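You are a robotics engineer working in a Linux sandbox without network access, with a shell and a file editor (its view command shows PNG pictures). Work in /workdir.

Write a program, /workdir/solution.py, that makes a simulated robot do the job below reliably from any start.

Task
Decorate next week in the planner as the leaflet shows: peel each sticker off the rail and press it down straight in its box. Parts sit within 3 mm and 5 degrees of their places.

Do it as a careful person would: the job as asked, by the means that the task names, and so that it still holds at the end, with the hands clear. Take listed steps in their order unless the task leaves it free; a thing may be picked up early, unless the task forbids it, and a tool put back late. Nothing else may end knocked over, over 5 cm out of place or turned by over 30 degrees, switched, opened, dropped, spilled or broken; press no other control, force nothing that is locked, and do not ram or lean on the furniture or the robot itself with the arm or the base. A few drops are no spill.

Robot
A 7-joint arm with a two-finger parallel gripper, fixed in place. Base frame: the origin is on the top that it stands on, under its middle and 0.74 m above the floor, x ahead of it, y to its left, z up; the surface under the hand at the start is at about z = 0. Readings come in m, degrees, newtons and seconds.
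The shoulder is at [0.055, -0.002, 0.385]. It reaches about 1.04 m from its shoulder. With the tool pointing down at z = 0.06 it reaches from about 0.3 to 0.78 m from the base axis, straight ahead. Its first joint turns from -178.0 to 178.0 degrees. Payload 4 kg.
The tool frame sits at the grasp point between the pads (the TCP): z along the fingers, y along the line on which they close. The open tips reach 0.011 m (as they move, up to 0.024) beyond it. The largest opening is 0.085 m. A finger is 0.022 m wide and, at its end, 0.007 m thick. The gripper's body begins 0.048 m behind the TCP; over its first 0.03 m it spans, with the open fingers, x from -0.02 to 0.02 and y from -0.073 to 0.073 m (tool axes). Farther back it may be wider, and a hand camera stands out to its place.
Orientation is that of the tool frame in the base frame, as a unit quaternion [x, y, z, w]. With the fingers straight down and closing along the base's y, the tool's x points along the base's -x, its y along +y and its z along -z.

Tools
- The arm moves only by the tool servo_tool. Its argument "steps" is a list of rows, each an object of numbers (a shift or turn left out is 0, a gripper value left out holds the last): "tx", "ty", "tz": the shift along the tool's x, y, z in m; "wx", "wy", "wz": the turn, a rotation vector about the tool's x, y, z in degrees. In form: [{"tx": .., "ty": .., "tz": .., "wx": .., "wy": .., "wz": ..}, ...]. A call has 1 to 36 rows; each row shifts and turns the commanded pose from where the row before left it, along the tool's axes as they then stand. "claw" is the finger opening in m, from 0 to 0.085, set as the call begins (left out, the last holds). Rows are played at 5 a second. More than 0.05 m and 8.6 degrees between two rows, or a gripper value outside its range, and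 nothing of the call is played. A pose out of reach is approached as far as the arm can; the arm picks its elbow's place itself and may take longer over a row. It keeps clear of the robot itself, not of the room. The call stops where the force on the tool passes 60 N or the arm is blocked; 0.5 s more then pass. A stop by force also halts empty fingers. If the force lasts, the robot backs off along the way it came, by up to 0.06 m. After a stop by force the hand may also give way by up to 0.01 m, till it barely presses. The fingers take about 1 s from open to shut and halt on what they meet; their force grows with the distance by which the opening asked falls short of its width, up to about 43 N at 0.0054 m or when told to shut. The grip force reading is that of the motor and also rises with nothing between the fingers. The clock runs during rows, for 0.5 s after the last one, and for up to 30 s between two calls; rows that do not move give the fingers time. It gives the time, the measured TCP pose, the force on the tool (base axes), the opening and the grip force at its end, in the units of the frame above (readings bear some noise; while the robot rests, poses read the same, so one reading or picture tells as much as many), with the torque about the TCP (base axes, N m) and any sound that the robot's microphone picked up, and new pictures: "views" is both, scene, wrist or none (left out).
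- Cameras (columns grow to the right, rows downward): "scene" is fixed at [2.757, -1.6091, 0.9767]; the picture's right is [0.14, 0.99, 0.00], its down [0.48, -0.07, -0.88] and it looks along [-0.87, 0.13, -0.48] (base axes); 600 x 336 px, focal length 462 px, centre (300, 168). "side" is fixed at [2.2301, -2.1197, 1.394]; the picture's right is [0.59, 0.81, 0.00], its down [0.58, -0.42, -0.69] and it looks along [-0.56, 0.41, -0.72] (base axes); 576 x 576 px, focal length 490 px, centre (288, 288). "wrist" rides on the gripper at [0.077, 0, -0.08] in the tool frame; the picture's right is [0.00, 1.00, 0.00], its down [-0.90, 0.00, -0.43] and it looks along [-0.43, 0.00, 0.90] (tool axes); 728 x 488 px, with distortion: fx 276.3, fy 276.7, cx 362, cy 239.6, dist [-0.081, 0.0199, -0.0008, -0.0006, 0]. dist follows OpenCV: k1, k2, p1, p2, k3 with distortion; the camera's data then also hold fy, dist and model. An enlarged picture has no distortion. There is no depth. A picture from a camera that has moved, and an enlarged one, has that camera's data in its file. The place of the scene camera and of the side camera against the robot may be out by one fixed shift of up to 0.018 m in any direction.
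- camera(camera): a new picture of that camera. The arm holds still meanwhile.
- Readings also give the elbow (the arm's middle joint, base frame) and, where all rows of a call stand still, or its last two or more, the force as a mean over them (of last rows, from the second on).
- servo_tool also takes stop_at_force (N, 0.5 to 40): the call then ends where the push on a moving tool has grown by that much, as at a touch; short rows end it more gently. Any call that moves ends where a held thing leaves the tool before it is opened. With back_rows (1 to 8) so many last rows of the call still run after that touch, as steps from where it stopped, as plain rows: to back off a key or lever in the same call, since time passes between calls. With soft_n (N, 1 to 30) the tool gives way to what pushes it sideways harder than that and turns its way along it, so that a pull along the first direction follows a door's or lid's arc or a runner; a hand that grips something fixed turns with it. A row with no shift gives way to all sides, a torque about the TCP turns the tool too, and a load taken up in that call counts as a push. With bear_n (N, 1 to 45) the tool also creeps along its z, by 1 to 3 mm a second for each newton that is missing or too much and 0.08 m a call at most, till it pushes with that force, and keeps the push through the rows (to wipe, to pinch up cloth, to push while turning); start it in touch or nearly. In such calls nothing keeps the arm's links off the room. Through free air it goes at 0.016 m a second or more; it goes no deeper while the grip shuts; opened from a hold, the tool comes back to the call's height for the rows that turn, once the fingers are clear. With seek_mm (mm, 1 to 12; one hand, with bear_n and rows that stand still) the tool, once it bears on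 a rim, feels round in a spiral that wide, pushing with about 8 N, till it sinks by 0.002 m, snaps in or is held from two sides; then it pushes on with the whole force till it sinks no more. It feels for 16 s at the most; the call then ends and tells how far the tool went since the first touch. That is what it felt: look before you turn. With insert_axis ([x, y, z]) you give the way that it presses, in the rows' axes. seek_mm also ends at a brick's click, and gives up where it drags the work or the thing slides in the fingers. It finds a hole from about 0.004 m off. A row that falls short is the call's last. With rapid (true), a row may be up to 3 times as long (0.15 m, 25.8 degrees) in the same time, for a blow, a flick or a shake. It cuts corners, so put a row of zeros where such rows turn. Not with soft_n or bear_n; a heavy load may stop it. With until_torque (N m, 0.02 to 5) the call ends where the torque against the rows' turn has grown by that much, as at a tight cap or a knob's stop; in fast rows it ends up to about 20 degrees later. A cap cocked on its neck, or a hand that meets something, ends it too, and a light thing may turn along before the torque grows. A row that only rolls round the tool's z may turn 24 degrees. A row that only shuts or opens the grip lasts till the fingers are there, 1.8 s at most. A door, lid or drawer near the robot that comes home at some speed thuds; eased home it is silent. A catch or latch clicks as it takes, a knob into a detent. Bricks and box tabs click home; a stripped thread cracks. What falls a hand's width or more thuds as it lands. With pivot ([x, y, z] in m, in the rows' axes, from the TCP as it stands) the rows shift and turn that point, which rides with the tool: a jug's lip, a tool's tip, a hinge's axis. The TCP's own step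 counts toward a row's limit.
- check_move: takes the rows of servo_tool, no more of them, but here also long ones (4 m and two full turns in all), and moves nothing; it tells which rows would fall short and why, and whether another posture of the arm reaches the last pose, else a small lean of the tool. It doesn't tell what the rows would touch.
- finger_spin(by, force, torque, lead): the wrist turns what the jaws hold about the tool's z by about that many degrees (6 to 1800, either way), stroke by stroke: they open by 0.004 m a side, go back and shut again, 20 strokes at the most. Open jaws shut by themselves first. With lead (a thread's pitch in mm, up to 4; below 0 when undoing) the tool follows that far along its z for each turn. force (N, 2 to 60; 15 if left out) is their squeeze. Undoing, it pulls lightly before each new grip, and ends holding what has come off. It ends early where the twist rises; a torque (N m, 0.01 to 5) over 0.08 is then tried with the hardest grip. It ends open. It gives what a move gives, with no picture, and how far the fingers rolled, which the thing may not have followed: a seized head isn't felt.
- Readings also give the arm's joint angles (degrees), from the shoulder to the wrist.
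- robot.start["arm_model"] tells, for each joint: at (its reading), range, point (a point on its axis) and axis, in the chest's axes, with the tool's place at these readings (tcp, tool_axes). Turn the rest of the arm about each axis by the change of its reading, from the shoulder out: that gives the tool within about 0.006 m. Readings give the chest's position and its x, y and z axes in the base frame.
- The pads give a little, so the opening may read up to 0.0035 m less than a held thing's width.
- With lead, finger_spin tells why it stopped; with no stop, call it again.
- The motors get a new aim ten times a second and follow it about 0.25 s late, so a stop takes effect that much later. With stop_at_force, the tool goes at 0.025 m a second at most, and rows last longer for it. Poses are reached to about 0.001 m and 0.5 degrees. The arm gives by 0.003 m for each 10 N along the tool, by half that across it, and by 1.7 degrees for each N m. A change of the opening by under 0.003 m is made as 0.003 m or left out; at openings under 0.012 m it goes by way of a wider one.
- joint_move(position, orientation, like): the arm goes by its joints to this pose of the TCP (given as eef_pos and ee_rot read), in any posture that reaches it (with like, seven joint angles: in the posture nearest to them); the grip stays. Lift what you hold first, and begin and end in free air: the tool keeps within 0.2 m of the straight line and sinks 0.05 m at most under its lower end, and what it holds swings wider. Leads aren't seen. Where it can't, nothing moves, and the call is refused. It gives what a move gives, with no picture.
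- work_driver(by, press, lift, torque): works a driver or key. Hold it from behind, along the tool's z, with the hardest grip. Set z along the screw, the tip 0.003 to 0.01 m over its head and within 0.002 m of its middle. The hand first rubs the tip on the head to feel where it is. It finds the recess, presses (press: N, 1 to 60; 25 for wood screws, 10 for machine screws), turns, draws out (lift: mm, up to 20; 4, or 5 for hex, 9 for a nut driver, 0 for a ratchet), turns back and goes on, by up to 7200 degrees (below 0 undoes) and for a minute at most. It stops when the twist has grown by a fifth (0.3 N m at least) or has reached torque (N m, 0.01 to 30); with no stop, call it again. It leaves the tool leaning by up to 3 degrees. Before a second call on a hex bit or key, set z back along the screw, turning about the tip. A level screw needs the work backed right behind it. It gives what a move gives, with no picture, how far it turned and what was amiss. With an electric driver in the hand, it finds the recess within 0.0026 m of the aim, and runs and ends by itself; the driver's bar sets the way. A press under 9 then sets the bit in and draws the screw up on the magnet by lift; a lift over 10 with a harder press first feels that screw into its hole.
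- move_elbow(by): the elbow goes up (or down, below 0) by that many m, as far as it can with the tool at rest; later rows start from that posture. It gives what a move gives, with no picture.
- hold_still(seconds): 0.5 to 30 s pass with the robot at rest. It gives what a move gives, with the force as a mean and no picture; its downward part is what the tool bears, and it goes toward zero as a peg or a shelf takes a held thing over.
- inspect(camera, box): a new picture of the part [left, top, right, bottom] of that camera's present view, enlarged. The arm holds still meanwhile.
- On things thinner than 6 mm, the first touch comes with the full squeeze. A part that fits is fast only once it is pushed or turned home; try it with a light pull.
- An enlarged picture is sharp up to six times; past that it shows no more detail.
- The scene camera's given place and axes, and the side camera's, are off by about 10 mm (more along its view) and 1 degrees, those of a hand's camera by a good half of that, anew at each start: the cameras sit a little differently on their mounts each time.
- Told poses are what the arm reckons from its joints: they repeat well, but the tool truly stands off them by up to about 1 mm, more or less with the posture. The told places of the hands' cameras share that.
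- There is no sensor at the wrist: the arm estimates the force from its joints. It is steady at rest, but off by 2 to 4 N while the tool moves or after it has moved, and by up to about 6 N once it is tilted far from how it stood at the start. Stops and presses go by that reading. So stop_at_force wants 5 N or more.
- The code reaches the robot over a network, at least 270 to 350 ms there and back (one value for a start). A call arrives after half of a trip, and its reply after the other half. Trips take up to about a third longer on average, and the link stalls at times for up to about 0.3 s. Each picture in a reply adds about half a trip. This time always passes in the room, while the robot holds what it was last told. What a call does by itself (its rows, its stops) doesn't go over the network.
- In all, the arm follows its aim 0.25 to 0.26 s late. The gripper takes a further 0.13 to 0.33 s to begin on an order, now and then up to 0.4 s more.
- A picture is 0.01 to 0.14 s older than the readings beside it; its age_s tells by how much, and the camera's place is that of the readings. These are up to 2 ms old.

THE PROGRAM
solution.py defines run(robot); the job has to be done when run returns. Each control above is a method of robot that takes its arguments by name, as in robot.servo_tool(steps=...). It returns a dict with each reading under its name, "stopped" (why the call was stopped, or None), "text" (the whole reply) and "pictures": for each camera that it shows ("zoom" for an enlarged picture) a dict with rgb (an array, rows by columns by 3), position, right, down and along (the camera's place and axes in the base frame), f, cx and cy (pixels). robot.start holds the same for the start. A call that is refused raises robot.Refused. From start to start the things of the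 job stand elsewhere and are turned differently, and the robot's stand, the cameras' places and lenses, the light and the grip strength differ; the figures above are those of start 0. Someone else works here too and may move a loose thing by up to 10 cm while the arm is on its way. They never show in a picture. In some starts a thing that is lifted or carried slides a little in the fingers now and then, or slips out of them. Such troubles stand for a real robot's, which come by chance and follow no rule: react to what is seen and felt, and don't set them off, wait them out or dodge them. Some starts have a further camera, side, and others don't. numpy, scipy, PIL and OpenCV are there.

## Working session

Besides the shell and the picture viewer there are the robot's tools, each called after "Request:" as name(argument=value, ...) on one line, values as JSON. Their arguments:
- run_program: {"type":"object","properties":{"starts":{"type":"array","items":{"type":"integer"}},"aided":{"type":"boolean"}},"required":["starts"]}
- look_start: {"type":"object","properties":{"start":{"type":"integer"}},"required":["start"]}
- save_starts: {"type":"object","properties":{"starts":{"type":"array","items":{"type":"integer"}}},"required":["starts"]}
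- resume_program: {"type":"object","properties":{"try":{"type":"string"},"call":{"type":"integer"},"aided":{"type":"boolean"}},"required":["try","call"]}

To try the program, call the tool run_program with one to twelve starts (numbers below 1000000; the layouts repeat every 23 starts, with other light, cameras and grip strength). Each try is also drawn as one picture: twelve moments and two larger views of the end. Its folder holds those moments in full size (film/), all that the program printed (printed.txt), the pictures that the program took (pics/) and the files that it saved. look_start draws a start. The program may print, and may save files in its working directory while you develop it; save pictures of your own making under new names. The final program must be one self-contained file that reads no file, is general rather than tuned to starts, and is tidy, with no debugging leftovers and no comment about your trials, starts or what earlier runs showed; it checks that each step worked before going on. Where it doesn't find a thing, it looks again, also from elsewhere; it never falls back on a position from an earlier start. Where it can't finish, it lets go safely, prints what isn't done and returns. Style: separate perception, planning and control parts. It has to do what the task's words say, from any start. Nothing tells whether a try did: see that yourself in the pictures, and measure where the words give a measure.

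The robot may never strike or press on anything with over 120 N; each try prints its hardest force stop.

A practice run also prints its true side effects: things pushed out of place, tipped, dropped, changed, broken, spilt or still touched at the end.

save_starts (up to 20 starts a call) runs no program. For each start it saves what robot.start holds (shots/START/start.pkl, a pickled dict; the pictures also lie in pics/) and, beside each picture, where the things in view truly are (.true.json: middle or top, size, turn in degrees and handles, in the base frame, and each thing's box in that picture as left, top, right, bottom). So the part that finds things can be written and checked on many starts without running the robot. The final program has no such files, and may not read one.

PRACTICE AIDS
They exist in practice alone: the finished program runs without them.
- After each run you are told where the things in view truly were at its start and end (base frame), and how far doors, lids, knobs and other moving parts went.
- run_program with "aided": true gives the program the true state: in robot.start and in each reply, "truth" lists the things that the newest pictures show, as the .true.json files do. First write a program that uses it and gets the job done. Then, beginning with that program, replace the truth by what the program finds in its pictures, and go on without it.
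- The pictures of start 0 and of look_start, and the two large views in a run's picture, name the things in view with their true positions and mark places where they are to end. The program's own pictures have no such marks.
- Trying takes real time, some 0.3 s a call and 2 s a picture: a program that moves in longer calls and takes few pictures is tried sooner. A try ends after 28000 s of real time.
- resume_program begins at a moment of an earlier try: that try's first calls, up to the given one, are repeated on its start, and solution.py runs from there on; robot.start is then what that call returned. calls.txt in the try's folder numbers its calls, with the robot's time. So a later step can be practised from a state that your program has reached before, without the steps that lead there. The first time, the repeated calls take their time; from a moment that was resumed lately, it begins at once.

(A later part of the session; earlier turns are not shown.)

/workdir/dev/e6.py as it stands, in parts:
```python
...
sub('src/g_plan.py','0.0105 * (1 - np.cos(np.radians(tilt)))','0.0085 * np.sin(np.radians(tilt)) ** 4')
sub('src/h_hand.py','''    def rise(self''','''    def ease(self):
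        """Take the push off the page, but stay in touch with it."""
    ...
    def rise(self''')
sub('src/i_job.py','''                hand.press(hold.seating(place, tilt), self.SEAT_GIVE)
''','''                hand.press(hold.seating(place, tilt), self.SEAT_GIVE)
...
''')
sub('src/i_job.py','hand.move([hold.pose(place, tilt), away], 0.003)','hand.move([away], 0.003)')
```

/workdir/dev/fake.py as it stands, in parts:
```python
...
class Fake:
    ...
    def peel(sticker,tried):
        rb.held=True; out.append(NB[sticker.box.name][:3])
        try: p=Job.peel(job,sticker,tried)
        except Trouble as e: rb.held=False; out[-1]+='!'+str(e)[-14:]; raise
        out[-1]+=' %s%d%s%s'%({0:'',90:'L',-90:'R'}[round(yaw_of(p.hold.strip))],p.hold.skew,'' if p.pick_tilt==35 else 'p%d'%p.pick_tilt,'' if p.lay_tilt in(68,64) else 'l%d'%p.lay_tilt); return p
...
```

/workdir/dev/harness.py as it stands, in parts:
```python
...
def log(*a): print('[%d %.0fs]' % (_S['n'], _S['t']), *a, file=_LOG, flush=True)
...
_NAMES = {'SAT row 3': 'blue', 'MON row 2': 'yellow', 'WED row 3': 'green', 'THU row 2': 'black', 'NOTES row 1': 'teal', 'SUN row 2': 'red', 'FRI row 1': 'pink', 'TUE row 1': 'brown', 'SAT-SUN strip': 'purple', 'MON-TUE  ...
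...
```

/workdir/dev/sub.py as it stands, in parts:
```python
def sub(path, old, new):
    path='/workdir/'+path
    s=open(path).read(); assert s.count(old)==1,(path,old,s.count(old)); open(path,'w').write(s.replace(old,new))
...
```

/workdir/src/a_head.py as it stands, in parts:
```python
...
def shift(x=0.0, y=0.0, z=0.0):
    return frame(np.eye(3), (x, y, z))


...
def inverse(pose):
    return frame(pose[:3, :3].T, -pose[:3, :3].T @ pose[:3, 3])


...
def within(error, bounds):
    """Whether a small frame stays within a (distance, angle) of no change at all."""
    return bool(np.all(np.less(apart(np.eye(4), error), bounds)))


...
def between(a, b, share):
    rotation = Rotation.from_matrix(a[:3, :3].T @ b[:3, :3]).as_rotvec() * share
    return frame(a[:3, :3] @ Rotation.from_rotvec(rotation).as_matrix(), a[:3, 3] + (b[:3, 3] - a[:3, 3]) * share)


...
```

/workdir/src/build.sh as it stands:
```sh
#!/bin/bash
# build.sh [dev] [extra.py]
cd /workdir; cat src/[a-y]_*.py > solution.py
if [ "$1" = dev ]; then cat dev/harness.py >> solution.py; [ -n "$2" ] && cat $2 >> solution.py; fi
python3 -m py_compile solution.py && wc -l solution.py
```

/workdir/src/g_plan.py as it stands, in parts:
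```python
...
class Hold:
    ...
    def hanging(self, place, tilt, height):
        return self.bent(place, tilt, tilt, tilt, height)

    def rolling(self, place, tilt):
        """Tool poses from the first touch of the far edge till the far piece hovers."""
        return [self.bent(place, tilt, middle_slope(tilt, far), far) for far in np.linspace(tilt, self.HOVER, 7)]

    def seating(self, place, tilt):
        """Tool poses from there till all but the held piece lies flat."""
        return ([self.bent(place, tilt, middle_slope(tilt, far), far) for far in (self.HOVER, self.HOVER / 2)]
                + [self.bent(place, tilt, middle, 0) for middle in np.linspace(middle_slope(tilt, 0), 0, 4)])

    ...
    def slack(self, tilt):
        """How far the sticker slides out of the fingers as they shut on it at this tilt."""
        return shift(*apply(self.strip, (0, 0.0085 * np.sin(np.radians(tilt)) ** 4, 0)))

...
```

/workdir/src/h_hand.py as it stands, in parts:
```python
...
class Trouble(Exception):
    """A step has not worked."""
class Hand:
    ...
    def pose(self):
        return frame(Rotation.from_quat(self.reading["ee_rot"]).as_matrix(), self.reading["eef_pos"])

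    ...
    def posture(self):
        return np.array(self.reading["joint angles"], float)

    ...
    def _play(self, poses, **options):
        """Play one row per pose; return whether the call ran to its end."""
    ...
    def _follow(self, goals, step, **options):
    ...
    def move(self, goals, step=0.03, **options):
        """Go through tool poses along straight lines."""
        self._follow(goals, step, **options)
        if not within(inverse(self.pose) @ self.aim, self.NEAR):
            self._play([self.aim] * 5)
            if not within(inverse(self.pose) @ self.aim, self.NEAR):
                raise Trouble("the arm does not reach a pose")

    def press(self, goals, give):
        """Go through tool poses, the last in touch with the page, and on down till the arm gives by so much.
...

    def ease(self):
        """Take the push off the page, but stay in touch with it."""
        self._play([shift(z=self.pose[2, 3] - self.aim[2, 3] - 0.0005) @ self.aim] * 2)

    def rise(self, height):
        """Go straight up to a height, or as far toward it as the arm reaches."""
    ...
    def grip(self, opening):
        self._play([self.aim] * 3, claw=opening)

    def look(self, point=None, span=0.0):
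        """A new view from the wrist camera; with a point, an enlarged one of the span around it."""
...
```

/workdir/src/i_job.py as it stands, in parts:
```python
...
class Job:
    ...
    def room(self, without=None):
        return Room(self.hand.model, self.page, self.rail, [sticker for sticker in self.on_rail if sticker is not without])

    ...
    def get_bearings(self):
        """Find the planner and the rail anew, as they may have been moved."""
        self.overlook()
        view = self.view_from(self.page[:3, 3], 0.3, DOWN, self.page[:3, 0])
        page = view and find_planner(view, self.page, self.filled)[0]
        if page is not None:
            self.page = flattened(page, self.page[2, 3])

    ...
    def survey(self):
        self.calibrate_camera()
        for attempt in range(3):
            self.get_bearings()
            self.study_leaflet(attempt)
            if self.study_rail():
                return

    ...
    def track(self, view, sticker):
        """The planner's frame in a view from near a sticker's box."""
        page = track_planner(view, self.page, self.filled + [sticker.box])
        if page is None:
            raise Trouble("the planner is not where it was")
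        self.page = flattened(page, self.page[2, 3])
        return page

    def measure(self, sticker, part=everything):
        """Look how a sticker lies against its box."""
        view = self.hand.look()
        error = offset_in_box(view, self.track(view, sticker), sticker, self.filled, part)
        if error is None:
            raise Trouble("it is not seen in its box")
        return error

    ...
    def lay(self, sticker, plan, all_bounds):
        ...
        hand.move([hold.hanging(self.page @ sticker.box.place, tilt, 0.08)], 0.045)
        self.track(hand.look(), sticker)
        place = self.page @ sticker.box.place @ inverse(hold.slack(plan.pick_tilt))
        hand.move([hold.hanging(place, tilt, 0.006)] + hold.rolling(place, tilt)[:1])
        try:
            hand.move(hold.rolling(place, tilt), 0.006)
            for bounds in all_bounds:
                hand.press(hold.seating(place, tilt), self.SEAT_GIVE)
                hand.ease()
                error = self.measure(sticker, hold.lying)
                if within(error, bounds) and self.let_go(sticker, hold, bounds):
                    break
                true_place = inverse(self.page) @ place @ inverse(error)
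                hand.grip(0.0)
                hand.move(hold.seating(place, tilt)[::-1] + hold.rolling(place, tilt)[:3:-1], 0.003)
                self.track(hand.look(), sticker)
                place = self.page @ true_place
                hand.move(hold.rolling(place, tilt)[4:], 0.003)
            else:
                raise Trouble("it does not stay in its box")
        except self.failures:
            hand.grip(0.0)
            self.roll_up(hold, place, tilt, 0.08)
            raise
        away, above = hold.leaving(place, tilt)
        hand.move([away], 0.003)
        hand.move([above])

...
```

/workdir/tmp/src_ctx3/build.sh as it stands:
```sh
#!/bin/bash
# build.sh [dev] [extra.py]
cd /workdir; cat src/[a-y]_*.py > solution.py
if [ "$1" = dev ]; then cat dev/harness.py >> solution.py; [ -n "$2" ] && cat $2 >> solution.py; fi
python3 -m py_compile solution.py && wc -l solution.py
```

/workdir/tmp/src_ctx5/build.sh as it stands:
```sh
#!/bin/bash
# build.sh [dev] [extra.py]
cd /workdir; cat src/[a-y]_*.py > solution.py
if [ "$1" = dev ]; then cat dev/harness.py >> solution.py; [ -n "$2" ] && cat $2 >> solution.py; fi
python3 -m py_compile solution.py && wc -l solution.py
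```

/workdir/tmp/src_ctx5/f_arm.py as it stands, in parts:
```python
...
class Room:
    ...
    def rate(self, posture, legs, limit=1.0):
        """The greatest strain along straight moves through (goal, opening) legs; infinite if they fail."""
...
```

```bash
cd /workdir; awk '/===== black/,/===== teal/' runs/030_start4/log.txt | cut -c1-200 | head -24; echo; awk '/===== green/,/===== black/' runs/030_start6/log.txt | cut -c1-200 | head -24; ls runs/030_start4 | head -80 | tr '\n' ' '
```

```text
[193 397s] ===== black real 1104
[193 397s] plan 0/18 side 1 tilts 35/68 [ -6.  70.   0.  63. -47.  86.  62.]
[196 403s] on rail (-0.5 -0.2 0.0 | 0.3)
[199 409s] still True 0.94 1132
[201 412s] still True 0.93 1152
[204 421s] peeled gap 0.0004
[211 431s] seat0 0.95 (-1.6 -1.7 0.0 | 0.0) a687 T(-1.9 5.5 6.3 | -0.6) t0 pg (-0.1 -0.5 0.3 | -0.0) 0.90 lag 0.1 
[218 444s] seat0 0.95 (1.0 0.3 0.0 | 0.4) a581 T(0.5 7.6 6.0 | 0.4) t0 pg (-0.4 -0.2 0.6 | -0.0) 0.91 lag -0.1 
[220 447s] seat5 0.45 None a443 T(0.1 30.8 -1.0 | 2.4) t1 pg (-0.0 0.1 0.5 | 0.0) 0.80 lag 0.0 
[220 447s] TROUBLE it is not seen in its box
[225 461s] lies 0.29 None a1803 T(0.1 30.7 -0.5 | 2.5) t1 pg (-0.0 0.2 0.0 | -0.1) 0.86 lag -0.5 TRUE (0.8 27.8 1.0 | 2.0) tilt 1 z [20. 22.]
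[225 461s] TROUBLE it is not seen in its box
[228 470s] guess 0.83 (689.3 118.5 20.0 | 48.0)
[228 470s]  planner (690.8 115.6 21.0 | 45.6) 112
[228 470s] spot (690.8 115.6 21.0 | 45.6) true (689.0 116.0 20.0 | 46.0)
[228 470s] rail at (3.8 2.9 0.0 | -0.6) 0.87
[230 475s]  planner (690.6 115.0 21.4 | 45.6) 117
[232 482s] lies 0.29 None a1803 T(0.2 30.5 -0.5 | 2.5) t1 pg (-0.2 -0.5 0.0 | -0.1) 0.86 lag -0.5 TRUE (0.8 27.8 1.0 | 2.0) tilt 1 z [20. 22.]
[232 482s] TROUBLE it is not seen in its box
[235 491s] guess 0.83 (689.0 118.6 20.0 | 48.0)
[235 491s]  planner (690.8 115.7 21.6 | 45.6) 75
[235 491s] spot (690.8 115.7 21.6 | 45.6) true (689.0 116.0 20.0 | 46.0)
[235 491s] rail at (3.9 3.3 0.0 | -0.6) 0.86
[237 496s]  planner (690.7 115.0 21.3 | 45.6) 106

[105 215s] ===== green real 442
[105 215s] plan 0/0 side 1 tilts 35/68 [-64.  66.   0.  71. -21.  95.  73.]
[108 220s] on rail (0.3 -0.2 0.0 | 0.0)
[111 226s] still True 0.94 1689
[113 229s] still True 0.90 1449
[116 237s] peeled gap 0.0004
[123 249s] seat0 0.93 (-0.2 0.5 0.0 | -0.4) a729 T(0.9 4.0 7.0 | 0.0) t0 pg (-0.2 -0.0 -0.0 | -0.0) 0.97 lag 0.2 
[125 252s] track None 0.43
[125 252s] TROUBLE the planner is not where it was
[130 265s] lies 0.20 None a1803 T(0.1 45.6 -0.9 | -12.0) t0 pg (-0.2 -0.6 -0.2 | 0.0) 0.59 lag 0.2 TRUE (-1.0 46.7 0.0 | -12.0) tilt 0 z [20. 20.]
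[130 265s] TROUBLE it is not seen in its box
[133 276s] guess 0.88 (418.9 -397.9 20.0 | 0.0)
[133 276s]  planner (419.2 -401.3 21.2 | 0.0) 124
[133 276s] spot (419.2 -401.3 21.2 | 0.0) true (420.0 -403.0 20.0 | 0.0)
[133 276s] rail at (1.0 -0.0 0.0 | -0.0) 0.86
[135 280s]  planner (419.1 -401.5 21.0 | -0.0) 128
[137 285s] lies 0.21 None a1803 T(-0.3 45.0 -1.0 | -12.0) t0 pg (0.3 0.3 0.0 | -0.0) 0.61 lag -0.5 TRUE (-1.0 46.7 0.0 | -12.0) tilt 0 z [20. 20.]
[137 285s] TROUBLE it is not seen in its box
[140 292s] guess 0.88 (419.4 -397.3 20.0 | 0.0)
[140 292s]  planner (419.2 -401.6 21.1 | 0.0) 126
[140 292s] spot (419.2 -401.6 21.1 | 0.0) true (420.0 -403.0 20.0 | 0.0)
[140 292s] rail at (1.0 1.0 0.0 | -0.0) 0.86
[142 297s]  planner (419.1 -401.6 20.9 | -0.0) 129
[144 302s] lies 0.21 None a1803 T(-0.5 45.1 -1.1 | -12.0) t0 pg (0.4 0.2 0.1 | 0.0) 0.61 lag -0.8 TRUE (-1.0 46.7 0.0 | -12.0) tilt 0 z [20. 20.]
004_spot.pkl 018_spot.pkl 022_leaflet.pkl 024_rail.pkl 026_rail.pkl 030_onrail.pkl 047_seat0.pkl 049_seat5.pkl 057_seat0.pkl 065_seat0.pkl 067_seat5.pkl 069_seat13.pkl 076_lies.pkl 087_lies.pkl 092_onrail.pkl 107_seat0.pkl 114_seat0.pkl 116_seat5.pkl 125_seat0.pkl 127_seat5.pkl 129_seat13.pkl 134_lies.pkl 143_lies.pkl 146_onrail.pkl 161_seat0.pkl 168_seat0.pkl 175_seat0.pkl 177_seat4.pkl 179_seat13.pkl 184_lies.pkl 193_lies.pkl 196_onrail.pkl 211_seat0.pkl 218_seat0.pkl 220_seat5.pkl 225_lies.pkl 228_spot.pkl 232_lies.pkl 235_spot.pkl 239_lies.pkl 242_onrail.pkl 259_seat0.pkl 266_seat0.pkl 268_seat5.pkl 275_seat0.pkl 277_seat5.pkl 287_noplanner.pkl 287_spot.pkl 289_spot.pkl 299_seat0.pkl 307_seat0.pkl 309_seat5.pkl 311_seat13.pkl 316_lies.pkl 325_lies.pkl 328_onrail.pkl 346_seat0.pkl 348_seat5.pkl 350_seat13.pkl 358_lies.pkl 368_lies.pkl 371_onrail.pkl 388_seat0.pkl 395_seat0.pkl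 397_seat5.pkl 399_seat13.pkl 408_spot.pkl 421_seat0.pkl 428_seat0.pkl 430_seat4.pkl 432_seat13.pkl 440_lies.pkl 449_lies.pkl 454_onrail.pkl 472_seat0.pkl 479_seat0.pkl 481_seat5.pkl 483_seat13.pkl 491_lies.pkl 500_lies.pkl 
```

```bash
cd /workdir; python3 dev/sm.py 030 | cut -c1-330
```

```text
## 030_start3 survey calls [24 [] [410 830s] end real 5524
   blue 0/-60-35/68 S-0.5,1,0a207 o-0.5,0.8,0a101 o0,0,0a0?-1.00 L-0.7,3,-0.4 L-0.7,3,-0.8 TRUE-1,2.7,-1
   yellow 0/-50-35/68 S-1,0.5,0.8a281 o0.5,2.8,0a177 S-0.3,-0.7,-0.4 o0,-1,-0.8a258 o0.2,-0.2,0a56 L0,-0.5,-1.6 L0,-0.5,-1.6 TRUE0,-0.3,-2
   red 0/-8-35/68 S-1.2,1.3,-0.8 S0,-0.7,1.2 o-0.3,-0.5,0.4 o0,-0.5,1.2 L-0.2,-0.7,0.8 L-0.2,-0.7,0.8 TRUE0.5,-0.3,1
   pink 0/0-35/68 S0.2,0,0.4 o0.3,3,-0.4 S0.5,-0.5,-0.4 o0.7,0,0.4?0.76 o0.7,0,0.4?0.75 L0.5,-0.3,-0.4 L0.5,-0.2,-0.4 TRUE1.5,-0.3,-1
   purple 90/8+35/64 S-1.5,-1,0.4 S2,0,-0.8 S-0.5,0,0.4 o-1,0,0.4 o-1.2,-0.2,-0.4 L-1,0.2,0.4 L-1,0.2,0.4 TRUE-0.2,-0.1,0
## 030_start4 survey calls [26 [] [620 1294s] end real 5258
   blue 0/45+35/68 S-0.8,-0.5,0 o-2,-1.8,0.4 S-1.3,-1.7,0.4 S-0.5,0.5,0 o-0.5,0.5,0 o-0.5,0.5,0a178 L-0.2,0.2,0.4 L-0.2,0.2,0.4 TRUE0.5,-0.1,0
   yellow 0/0+35/68 S0.4,-1.8,0 trk-0.6,-4.6,0.7 S-0.8,-1.5,-0.4 o-1.3,-2,-1.6 S0.5,-0.3,0.4 o0.5,-0.3,0.4 o0.5,-0.2,0.4 L0.7,-0.5,0.4 L0.7,-0.5,0.4 TRUE1.1,0.3,0
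   green 0/15+35/68 S-2,-1.5,0.4 S1,1.8,0.4 S-0.3,-0.7,-0.4 o0.5,-0.5,0.8 o0.5,-0.5,0.8 L0.8,-0.7,0.8 L0.8,-0.7,0.8 TRUE0.5,-0.1,1
   black 0/18+35/68 S-1.6,-1.7,0 S1,0.3,0.4 oNone?0.45 <it is not seen in its box> LNone <it is not seen in its box> LNone <it is not seen in its box> LNone <it is not seen in its box> TRUE0.8,27.8,2 z20. 22.
   teal 0/18+35/68 S0,-1.7,-0.4 S-0.2,0.5,1.2 o-0.8,3.5,0.8 S-0.5,0,-0.4 o-1,2.5,0.4 <it does not stay in its box> 0/18+35/68 S-2,-3.5,0.4 S0.2,0.7,-0.4 o0.3,1.2,-0.4 o0,1.5,-0.8 L0.3,0.7,-0.4 L0.3,0.7,-0.4 TRUE1.3,2.2,-1
   pink 0/50+35/68 S1.7,-1.3,1.2?0.67 S0,0.5,-1.6?0.69 o0,0.5,-1.6?0.68 oNonea147?0.58 <it is not seen in its box> 0/50+35/68 S2.7,-2.5,1.2?0.71 S-0.7,0,-1.2?0.70 o-0.7,0,-1.2?0.69 o-0.5,0,0a156?0.60 L-1,-0.3,-0.8 L-1,-0.3,-0.8 TRUE-0.6,-0.7,-2
   brown 0/60+45/68 S1.3,-2.2,-0.4 S-0.7,-0.2,-0.4 o-0.8,-0.2,0a173 o-0.8,-0.2,0a54?0.79 L-0.7,-0.5,0.4 L-0.7,-0.5,0.4 TRUE0.1,0.2,0
   purple -90/-8-35/56 S3.5,-2.2,-1.2 S-3.8,0.9,0.8 S3.2,-0.2,-0.8 <it does not stay in its box> -90/-8-35/50 trkNone <the planner is not where it > -90/-8-35/50 trkNone <the planner is not where it > -90/-8-35/50 trkNone <the planner is not where it > <the sticker for SAT-SUN stri>
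## 030_start6 survey calls [32 [] [219 453s] end real 1100
   green 0/0+35/68 S-0.2,0.5,-0.4 trkNone <the planner is not where it > LNone <it is not seen in its box> LNone <it is not seen in its box> LNone <it is not seen in its box> TRUE-1,46.7,-12
   black 0/0-35/68 trkNone <the planner is not where it > 0/0-35/68 trkNone <the planner is not where it > 0/0-35/68 trkNone <the planner is not where it > 0/0-35/68 trkNone <the planner is not where it > <the sticker for THU row 2 st>
## 030_start11 survey calls [33 [] [464 957s] end real 6683
   red 0/30+35/68 S0.6,1.7,0.4 S0,-1.8,0 S-1,-0.5,0 o-0.4,2.7,0.4 <it does not stay in its box> 0/30+35/68 S-0.2,0,0.4 o-0.1,7.5,1.2a269 S1,1.7,-0.4 S-2,-2.3,0.4 trk0.7,-4.8,-0.7 <it does not stay in its box> 0/30+35/68 S0.5,0,0.4 o0.5,-0.3,0.8a295 o0.2,0,0a145 L0.5,-0.2,0.4 L0.5,-0.2,0.8 TRUE2.3,-0.5,1
   brown 0/45+35/68 S0,1.5,0a118 S-0.7,-1,0.4a230 o-1,-0.5,0a126 o0,0,0a15?-1.00 L-1,-0.5,0.4 L-1,-0.5,0.4 TRUE-1.8,-1.2,1
   purple -90/-14-35/56 S0.7,0.8,0.4 o0.7,0.8,0.4 o0.7,0.8,0.4 L0.8,1,0 L0.8,1,0 TRUE0.9,1.9,0
## 030_start18 survey calls [46 [] [434 916s] end real 6067
   green 0/0+35/68 S-1.2,0.3,-0.4 o-1.2,3,-1.2 S0.5,-0.8,0 o0.5,-0.5,0 o0.5,-0.5,0 L0.7,-0.8,-0.4 L0.7,-0.8,-0.4 TRUE0.6,-1.6,0
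   black 0/0+35/68 S-1.3,-1.2,-0.4 S0,0.2,0.4 o0.2,0.2,0.8 o0,0.5,0.4 L0,-0.2,0.8 L0,-0.2,0.8 TRUE-0.6,-0.4,1
   teal 0/-8-35/68 S0.8,1.7,0.4 S-1.3,-1,-0.8 o-1.3,-1.2,-1.2 o-1.2,-1,-1.2 L-1.5,-1.2,-1.2 L-1.5,-1.2,-0.8 TRUE-2.4,-2.1,0
   red 0/0+35/68 S-2,-1,-0.8 S1,0.3,0.8 o1,0.3,0.8 o0.5,0.2,-0.8 L1.2,0,0.4 L1.2,0,0.4 TRUE1,1,1
   brown 0/15+35/68 S-0.7,-1.5,-0.4 S0.5,1,-0.4 o0.2,1,-0.4 o0.3,1,-0.4 L0.5,1,-0.4 L0.5,1,-0.4 TRUE0.8,0,0
   purple 90/8+35/86 S-1.8,-0.2,0 S0.5,0,-0.4 o0.5,0,-0.4 o0.2,-0.2,-0.8 L0.5,0,-0.4 L1.2,0,-0.4 TRUE0.6,-1,-1
## 030_start22 survey calls [25 [] [443 910s] end real 5424
   green 0/-25-35/68 S-0.2,-0.2,0 o-1.6,6.5,0.4 S-0.5,1.2,0 o-0.5,1.2,0 o-0.5,1.5,0a275 L-0.5,1.2,0.4 L-0.5,1.2,0.4 TRUE-0.8,1.3,0
   red 0/0-35/68 <STOP row 16: the held thing > S1.7,-2,-0.4 S-0.2,0.5,0.8 o-0.2,0.7,0.4 o0,1,1.2 L-0.5,1,0.4 L-0.5,1,0.4 TRUE0.3,0.3,0
   pink 0/0-35/68 <STOP row 4: the held thing l> S0.5,-0.7,-0.4?0.79 o0.7,-0.3,0.4?0.78 o0.7,-0.3,0.4?0.71 L0.5,-0.5,0.4 L0.3,-0.5,0.4 TRUE0.6,-1.4,0
   purple 90/8+35/64 S-1.2,-1,0.4 S0.3,1,-0.4 o0.3,1,-0.4 o0.3,0.7,-0.8 L0.3,1,-0.4 L0.3,1,-0.4 TRUE0,0.8,-1
   orange 90/14+26/56 S-2.7,-1,0.4 S0.5,0.5,-0.4 o0,1,1.2 o-0.2,1,1.6?0.76 L0.5,0.2,-0.4 L0.5,0.5,-0.4 TRUE1.2,0.1,0
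## 030_start39 survey calls [29 [] [389 814s] end real 5620
   blue 0/-21-26/68 S1.7,0,0.4 S0,-0.8,-2 o-0.5,3,-1.2 S-1,-0.7,1.2 o-1,-0.7,1.6 o-1,-0.7,1.6a236 L-1.3,-1,1.2 L-1.3,-1,1.2 TRUE-1,-1.3,1
   yellow 0/-30-35/68 S2.3,-1.2,0.4 S-0.2,-0.2,-0.4 o-0.2,0,-0.4a269 o0,0,0a124 L-0.5,-0.2,-0.8 L-0.5,-0.2,-0.8 TRUE0,-0.3,-1
   green 0/0+35/68 S-1.3,-2,-0.4 S-0.5,0.7,0.4 o-0.8,0.7,-0.4 o-0.8,0.7,-0.4 L-0.2,0.2,0.4 L-0.2,0.2,0.4 TRUE0,-0.3,0
   black 0/0+35/68 S-1.5,-1.8,0.8 S0.5,0,-0.4 o0.5,0.5,-0.4 o0.2,0.7,-0.8 L0.2,0,-0.8 L0.2,0,-0.8 TRUE0,-0.3,-1
   teal 0/-15-35/68 S0.2,-1.2,-0.8 o0,-1.5,-0.8 o0.1,-1.5,-0.4 L0,-2,-0.4 L0,-2,-0.4 TRUE-0.5,-1.3,0
   red 0/0+35/68 S-1.8,-1.8,0 S0,0.2,-0.4 o0,0.2,-0.4 o-0.5,0.2,-2 L0.2,0,-0.4 L0.2,0,-0.4 TRUE0.5,0.7,0
   brown 0/15+35/68 S1.5,0.9,0.4 S-0.5,-1.3,-0.4 o-0.5,-0.8,-0.4 o-0.5,-0.7,-0.8 L-0.5,-1,-0.4 L-0.3,-1,-0.4 TRUE-0.5,-1.3,0
## 030_start42 survey calls [25 [] [476 970s] end real 5818
   blue 0/55+35/68 S-1,1.8,-0.4a223 S0.7,-1,1.6a281 o-0.5,4,0a180 S-1.2,1.3,-1.2a232 o-0.8,1.8,0a145 o0,0,0a28?-1.00 L-1,1.3,-0.4 L-1,1.5,-0.4 TRUE-1,0.7,-1
   black 0/25+35/68 S-0.2,1.7,-0.4 S-0.3,-1,0.8 o0,-1.2,1.6 o-0.7,-1.3,0a268 L-0.8,-1.5,-0.4 L-0.8,-1.5,-0.4 TRUE0,-1.3,0
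   pink 0/55+35/68 S0.7,0,-0.4a273 o0.2,2.3,0a181 S-1,0,-0.4a292 o-0.8,0.2,0a207 o0,0,0a27?-1.00 L-1,-0.3,0.4 L-1,-0.3,0.4 TRUE-0.5,-0.3,0
   purple -90/-8-35/50 S1.7,-0.5,-1.2 S2.2,-0.8,-0.4 S-1,0,0.8 o-1.3,-0.5,2.8 o-1.2,-1,4 L-1.7,0.3,1.2 L-2,0.3,1.2 TRUE-2.2,-0.1,1
   orange -90/-8-35/64 S2.2,0.7,-0.8 S0.5,0.3,0.4 o1,0.3,0.4 o1.2,0,0.8 L1,0.5,0.4 L1,0.5,0.4 TRUE2.3,0.1,1
```

```bash
cd /workdir; cat dev/sub.py; cat > dev/e31.py <<'EOF'
from sub import *
sub('h_hand.py', '''    def ease(self):
        """Take the push off the page, but stay in touch with it."""
        self._play([shift(z=self.pose[2, 3] - self.aim[2, 3] - 0.0005) @ self.aim] * 2)

''', '')
sub('i_job.py', "                hand.ease()\n", "")
sub('i_job.py', "hand.move([away], 0.003)", "hand.move([hold.pose(place, tilt), away], 0.003)")
EOF
cd dev && python3 e31.py; cd ..; grep -n "ease\|away" src/*.py; sed -n 40,75p runs/029_start1/mycalls.txt | cut -c1-120
```

```text
def sub(path, old, new):
    path='/workdir/'+path
    s=open(path).read(); assert s.count(old)==1,(path,old,s.count(old)); open(path,'w').write(s.replace(old,new))
def between_(path, a, b, new):
    path='/workdir/'+path
    s=open(path).read(); i=s.index(a); j=s.index(b,i) if b else len(s); open(path,'w').write(s[:i]+new+s[j:])
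src/h_hand.py:85:    def ease(self):
src/i_job.py:217:                hand.ease()
src/i_job.py:233:        away, above = hold.leaving(place, tilt)
src/i_job.py:234:        hand.move([away], 0.003)
40 servo_tool 11 sim 95.5 at 133.6 took 8.6 cpu 14.5 [0.3969, 0.4462, 0.1561] [-0.2, 0.1, -1.7] 0.0004 
41 camera 0 sim 95.5 at 142.2 took 2.1 cpu 14.5 None None None 
42 servo_tool 4 sim 98.0 at 144.9 took 4.8 cpu 14.9 [0.3974, 0.4477, 0.0752] [-0.8, -1.2, -1.2] 0.0004 
43 servo_tool 7 sim 100.3 at 149.7 took 8.0 cpu 14.9 [0.3969, 0.4653, 0.0562] [-0.9, -0.6, -1.3] 0.0004 
44 servo_tool 8 sim 102.7 at 157.7 took 12.3 cpu 14.9 [0.3968, 0.4678, 0.0454] [-1.5, -1.1, 3.8] 0.0004 
45 camera 0 sim 102.7 at 170.0 took 3.1 cpu 14.9 None None None 
46 servo_tool 3 sim 105.5 at 174.0 took 10.4 cpu 15.8 [0.397, 0.4676, 0.045] [-1.3, -1.5, 3.5] 0.0004 
47 servo_tool 12 sim 108.8 at 184.4 took 15.1 cpu 15.8 [0.3974, 0.4608, 0.0639] [-1.2, 0.5, -2.8] 0.0004 
48 camera 0 sim 108.8 at 199.5 took 2.3 cpu 15.8 None None None 
49 servo_tool 6 sim 111.7 at 202.2 took 8.6 cpu 16.2 [0.3965, 0.4622, 0.0559] [-1.0, -2.9, -0.3] 0.0004 
50 servo_tool 8 sim 114.2 at 210.9 took 10.3 cpu 16.2 [0.3971, 0.4643, 0.0446] [-1.7, -2.8, 2.6] 0.0004 
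51 camera 0 sim 114.2 at 221.2 took 2.6 cpu 16.2 None None None 
52 servo_tool 3 sim 117.0 at 224.7 took 7.8 cpu 17.1 [0.3971, 0.4646, 0.0432] [-0.9, -1.1, 0.2] 0.0048 
53 camera 0 sim 117.0 at 232.5 took 2.4 cpu 17.1 None None None 
54 servo_tool 3 sim 119.8 at 235.3 took 6.9 cpu 17.5 [0.3974, 0.4643, 0.0437] [-0.5, -1.6, 2.5] 0.0127 
55 camera 0 sim 119.8 at 242.2 took 2.8 cpu 17.5 None None None 
56 servo_tool 9 sim 123.3 at 245.4 took 6.1 cpu 17.9 [0.3967, 0.4842, 0.0484] [-0.2, -1.0, -0.9] 0.0127 
57 servo_tool 2 sim 124.5 at 251.5 took 1.2 cpu 17.9 [0.3965, 0.4839, 0.1063] [-0.2, -1.7, -1.9] 0.0127 
58 servo_tool 3 sim 126.1 at 252.7 took 1.4 cpu 17.9 [0.3974, 0.4841, 0.1066] [-0.7, -0.7, -1.9] 0.0 
59 joint_move 0 sim 129.3 at 254.2 took 3.9 cpu 18.0 [0.4093, 0.6729, 0.1185] [-0.5, -0.7, -1.6] 0.0 
60 joint_move 0 sim 132.5 at 258.0 took 3.3 cpu 18.0 [0.3413, 0.6687, 0.1103] [0.8, -0.8, -2.6] 0.0 
61 joint_move 0 sim 135.7 at 261.3 took 3.4 cpu 18.0 [0.355, 0.4461, 0.1089] [0.3, 0.8, -0.6] 0.0 
62 camera 0 sim 135.7 at 264.7 took 2.1 cpu 18.0 None None None 
63 servo_tool 4 sim 138.7 at 267.6 took 2.6 cpu 18.8 [0.4177, 0.4307, 0.0491] [-0.2, -0.6, 0.7] 0.0 
64 servo_tool 6 sim 140.7 at 270.2 took 3.1 cpu 18.8 [0.4171, 0.43, 0.0445] [-2.7, -3.4, 15.3] 0.0 
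65 servo_tool 11 sim 143.8 at 273.4 took 6.6 cpu 18.8 [0.3981, 0.4309, 0.0445] [-2.6, -3.4, 14.3] 0.0 
66 servo_tool 11 sim 146.9 at 280.0 took 7.1 cpu 18.8 [0.3982, 0.4465, 0.0444] [-3.3, -4.6, 15.8] 0.0 
67 servo_tool 11 sim 150.0 at 287.1 took 6.7 cpu 18.8 [0.4175, 0.4466, 0.0445] [-4.4, -5.9, 14.8] 0.0 
68 servo_tool 11 sim 153.1 at 293.8 took 6.9 cpu 18.8 [0.4171, 0.4628, 0.0445] [-3.1, -6.2, 13.7] 0.0 
69 servo_tool 11 sim 156.1 at 300.7 took 6.8 cpu 18.8 [0.3982, 0.4626, 0.0444] [-4.3, -6.9, 14.8] 0.0 
70 servo_tool 5 sim 158.1 at 307.5 took 3.7 cpu 18.8 [0.3549, 0.4465, 0.1091] [-1.0, 0.6, -0.4] 0.0 
71 camera 0 sim 158.1 at 311.2 took 1.8 cpu 18.8 None None None 
72 joint_move 0 sim 162.5 at 314.0 took 3.9 cpu 19.8 [0.7198, 0.2785, 0.1805] [-1.1, -0.2, 0.0] 0.0 
73 camera 0 sim 162.5 at 317.8 took 1.9 cpu 19.8 None None None 
74 inspect 0 sim 162.5 at 319.8 took 1.4 cpu 19.8 None None None 
75 joint_move 0 sim 165.3 at 321.5 took 1.8 cpu 20.1 [0.71, 0.2742, 0.2739] [-1.4, 0.8, 0.0] 0.0 Traceback (most recent call last):
  File "/workdir/dev/e31.py", line 2, in <module>
    sub('h_hand.py', '''    def ease(self):
    ~~~^^^^^^^^^^^^^^^^^^^^^^^^^^^^^^^^^^^^
            """Take the push off the page, but stay in touch with it."""
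            ^^^^^^^^^^^^^^^^^^^^^^^^^^^^^^^^^^^^^^^^^^^^^^^^^^^^^^^^^^^^
            self._play([shift(z=self.pose[2, 3] - self.aim[2, 3] - 0.0005) @ self.aim] * 2)
            ^^^^^^^^^^^^^^^^^^^^^^^^^^^^^^^^^^^^^^^^^^^^^^^^^^^^^^^^^^^^^^^^^^^^^^^^^^^^^^^
    
    
    ''', '')
    ^^^^^^^^
  File "/workdir/dev/sub.py", line 3, in sub
    s=open(path).read(); assert s.count(old)==1,(path,old,s.count(old)); open(path,'w').write(s.replace(old,new))
      ~~~~^^^^^^
FileNotFoundError: [Errno 2] No such file or directory: '/workdir/h_hand.py'
```

```bash
cd /workdir; sed -i "s#sub('h_hand#sub('src/h_hand#; s#sub('i_job#sub('src/i_job#" dev/e31.py; (cd dev && python3 e31.py); grep -n "ease\|away" src/*.py
cat > tmp/exp31.py <<'EOF'
import random
keep = lambda *a, **k: None
VARS = ['base', 'sh+y', 'sh-y', 'shx', 'up1', 'up3', 'heavy', 'wait', 'light', 'fast', 't84', 't56']
def one(job, sticker, hold, place, v):
    hand = job.hand
    tilt = {'t84': 84, 't56': 56}.get(v, 68)
    hand.move(hold.rolling(place, tilt)[4:], 0.003)
    seat = hold.seating(place, tilt)
    if v == 'light':
        hand._follow(seat + [shift(z=-0.0012) @ seat[-1]] * 2, 0.005)
    elif v == 'fast':
        hand._play([shift(z=-0.0035) @ seat[-1]] * 3)
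    else:
        hand.press(seat, 0.005 if v == 'heavy' else job.SEAT_GIVE)
    aim = hand.aim
    if v[:2] == 'sh':
        d = place[:3, :3] @ {'sh+y': (0, 0.003, 0), 'sh-y': (0, -0.003, 0), 'shx': (0.003, 0, 0)}[v]
        hand._play([shift(*d) @ aim] * 3 + [aim] * 2)
    if v[:2] == 'up':
        hand._play([shift(z=hand.pose[2, 3] - aim[2, 3] + 0.001 * int(v[2])) @ aim] * 2)
    if v == 'wait':
        hand._play([aim] * 15)
    dev = (inverse(place) @ hand.pose)[:3, 3] - (inverse(place) @ seat[-1])[:3, 3]
    lag, F = hand.pose[2, 3] - hand.aim[2, 3], hand.reading['wrist_force']
    pg = job.page
    e0 = job.measure(sticker, hold.lying)
    drag = (inverse(pg @ sticker.box.place) @ job.page @ sticker.box.place)[:2, 3]
    out = []
    try:
        for opening in (hold.LOOSE, hold.PARTED):
            if opening == hold.PARTED and tilt < 60: break
            hand.grip(opening)
            e = job.measure(sticker, hold.lying)
            d = inverse(e0) @ e
            out.append('%.1f,%.1f' % tuple(d[:2, 3] * 1000) + ('h' if _S['face'] == '-1.00' else ''))
            if not within(d, (0.002, 4)): break
    except Trouble:
        out.append('LOST')
    log('TRIAL', v, 'e0 %.1f,%.1f' % tuple(e0[:2, 3] * 1000), 'd', ' '.join(out), '| dev %.1f,%.1f,%.1f lag %.1f' % (*(dev * 1000), lag * 1000), 'F', F, 'drag %.1f,%.1f' % tuple(drag * 1000))
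    true_place = inverse(job.page) @ place @ inverse(between(np.eye(4), e0, 0.7))
    hand.grip(0.0)
    hand.move(seat[::-1] + hold.rolling(place, tilt)[:3:-1], 0.003)
    if not hand.holds: raise Trouble('gone')
    pg = job.page
    job.track(hand.look(), sticker)
    log('unroll drag %.1f,%.1f' % tuple((inverse(pg @ sticker.box.place) @ job.page @ sticker.box.place)[:2, 3] * 1000))
    return job.page @ true_place
def decorate(job):
    job.survey()
    hand = job.hand
    rng = random.Random(int(abs(hand.posture[0]) * 1000))
    order = [s for n in ('black', 'teal', 'green', 'red', 'yellow') for s in job.on_rail if s.box and _NAMES[s.box.name] == n]
    todo = []
    for sticker in order:
        try:
            plan = job.peel(sticker, [])
            hold, tilt = plan.hold, 68
            hand.move([hold.hanging(job.page @ sticker.box.place, tilt, 0.08)], 0.045)
            job.track(hand.look(), sticker)
            place = job.page @ sticker.box.place @ inverse(hold.slack(plan.pick_tilt))
            hand.move([hold.hanging(place, tilt, 0.006)] + hold.rolling(place, tilt)[:1])
            hand.move(hold.rolling(place, tilt)[:5], 0.006)
            while _time.time() - _S['t0'] < 2500:
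                if not todo:
                    todo = list(VARS); rng.shuffle(todo)
                v = todo.pop()
                if v[0] == 't' and job.room().rate(hand.posture, [(hold.pose(place, int(v[1:])), 0.005)]) > 1: continue
                place = one(job, sticker, hold, place, v)
            hand.grip(0.0); hand.rise(0.15)
            return
        except job.failures as t:
            hand.grip(0.0); hand.rise(0.15)
            if hand.holds or _time.time() - _S['t0'] > 2200: return
            job.on_page.append(sticker)
            job.get_bearings()
Job.decorate = decorate
EOF
src/build.sh dev tmp/exp31.py
```

```text
src/i_job.py:232:        away, above = hold.leaving(place, tilt)
src/i_job.py:233:        hand.move([hold.pose(place, tilt), away], 0.003)
1739 solution.py
```

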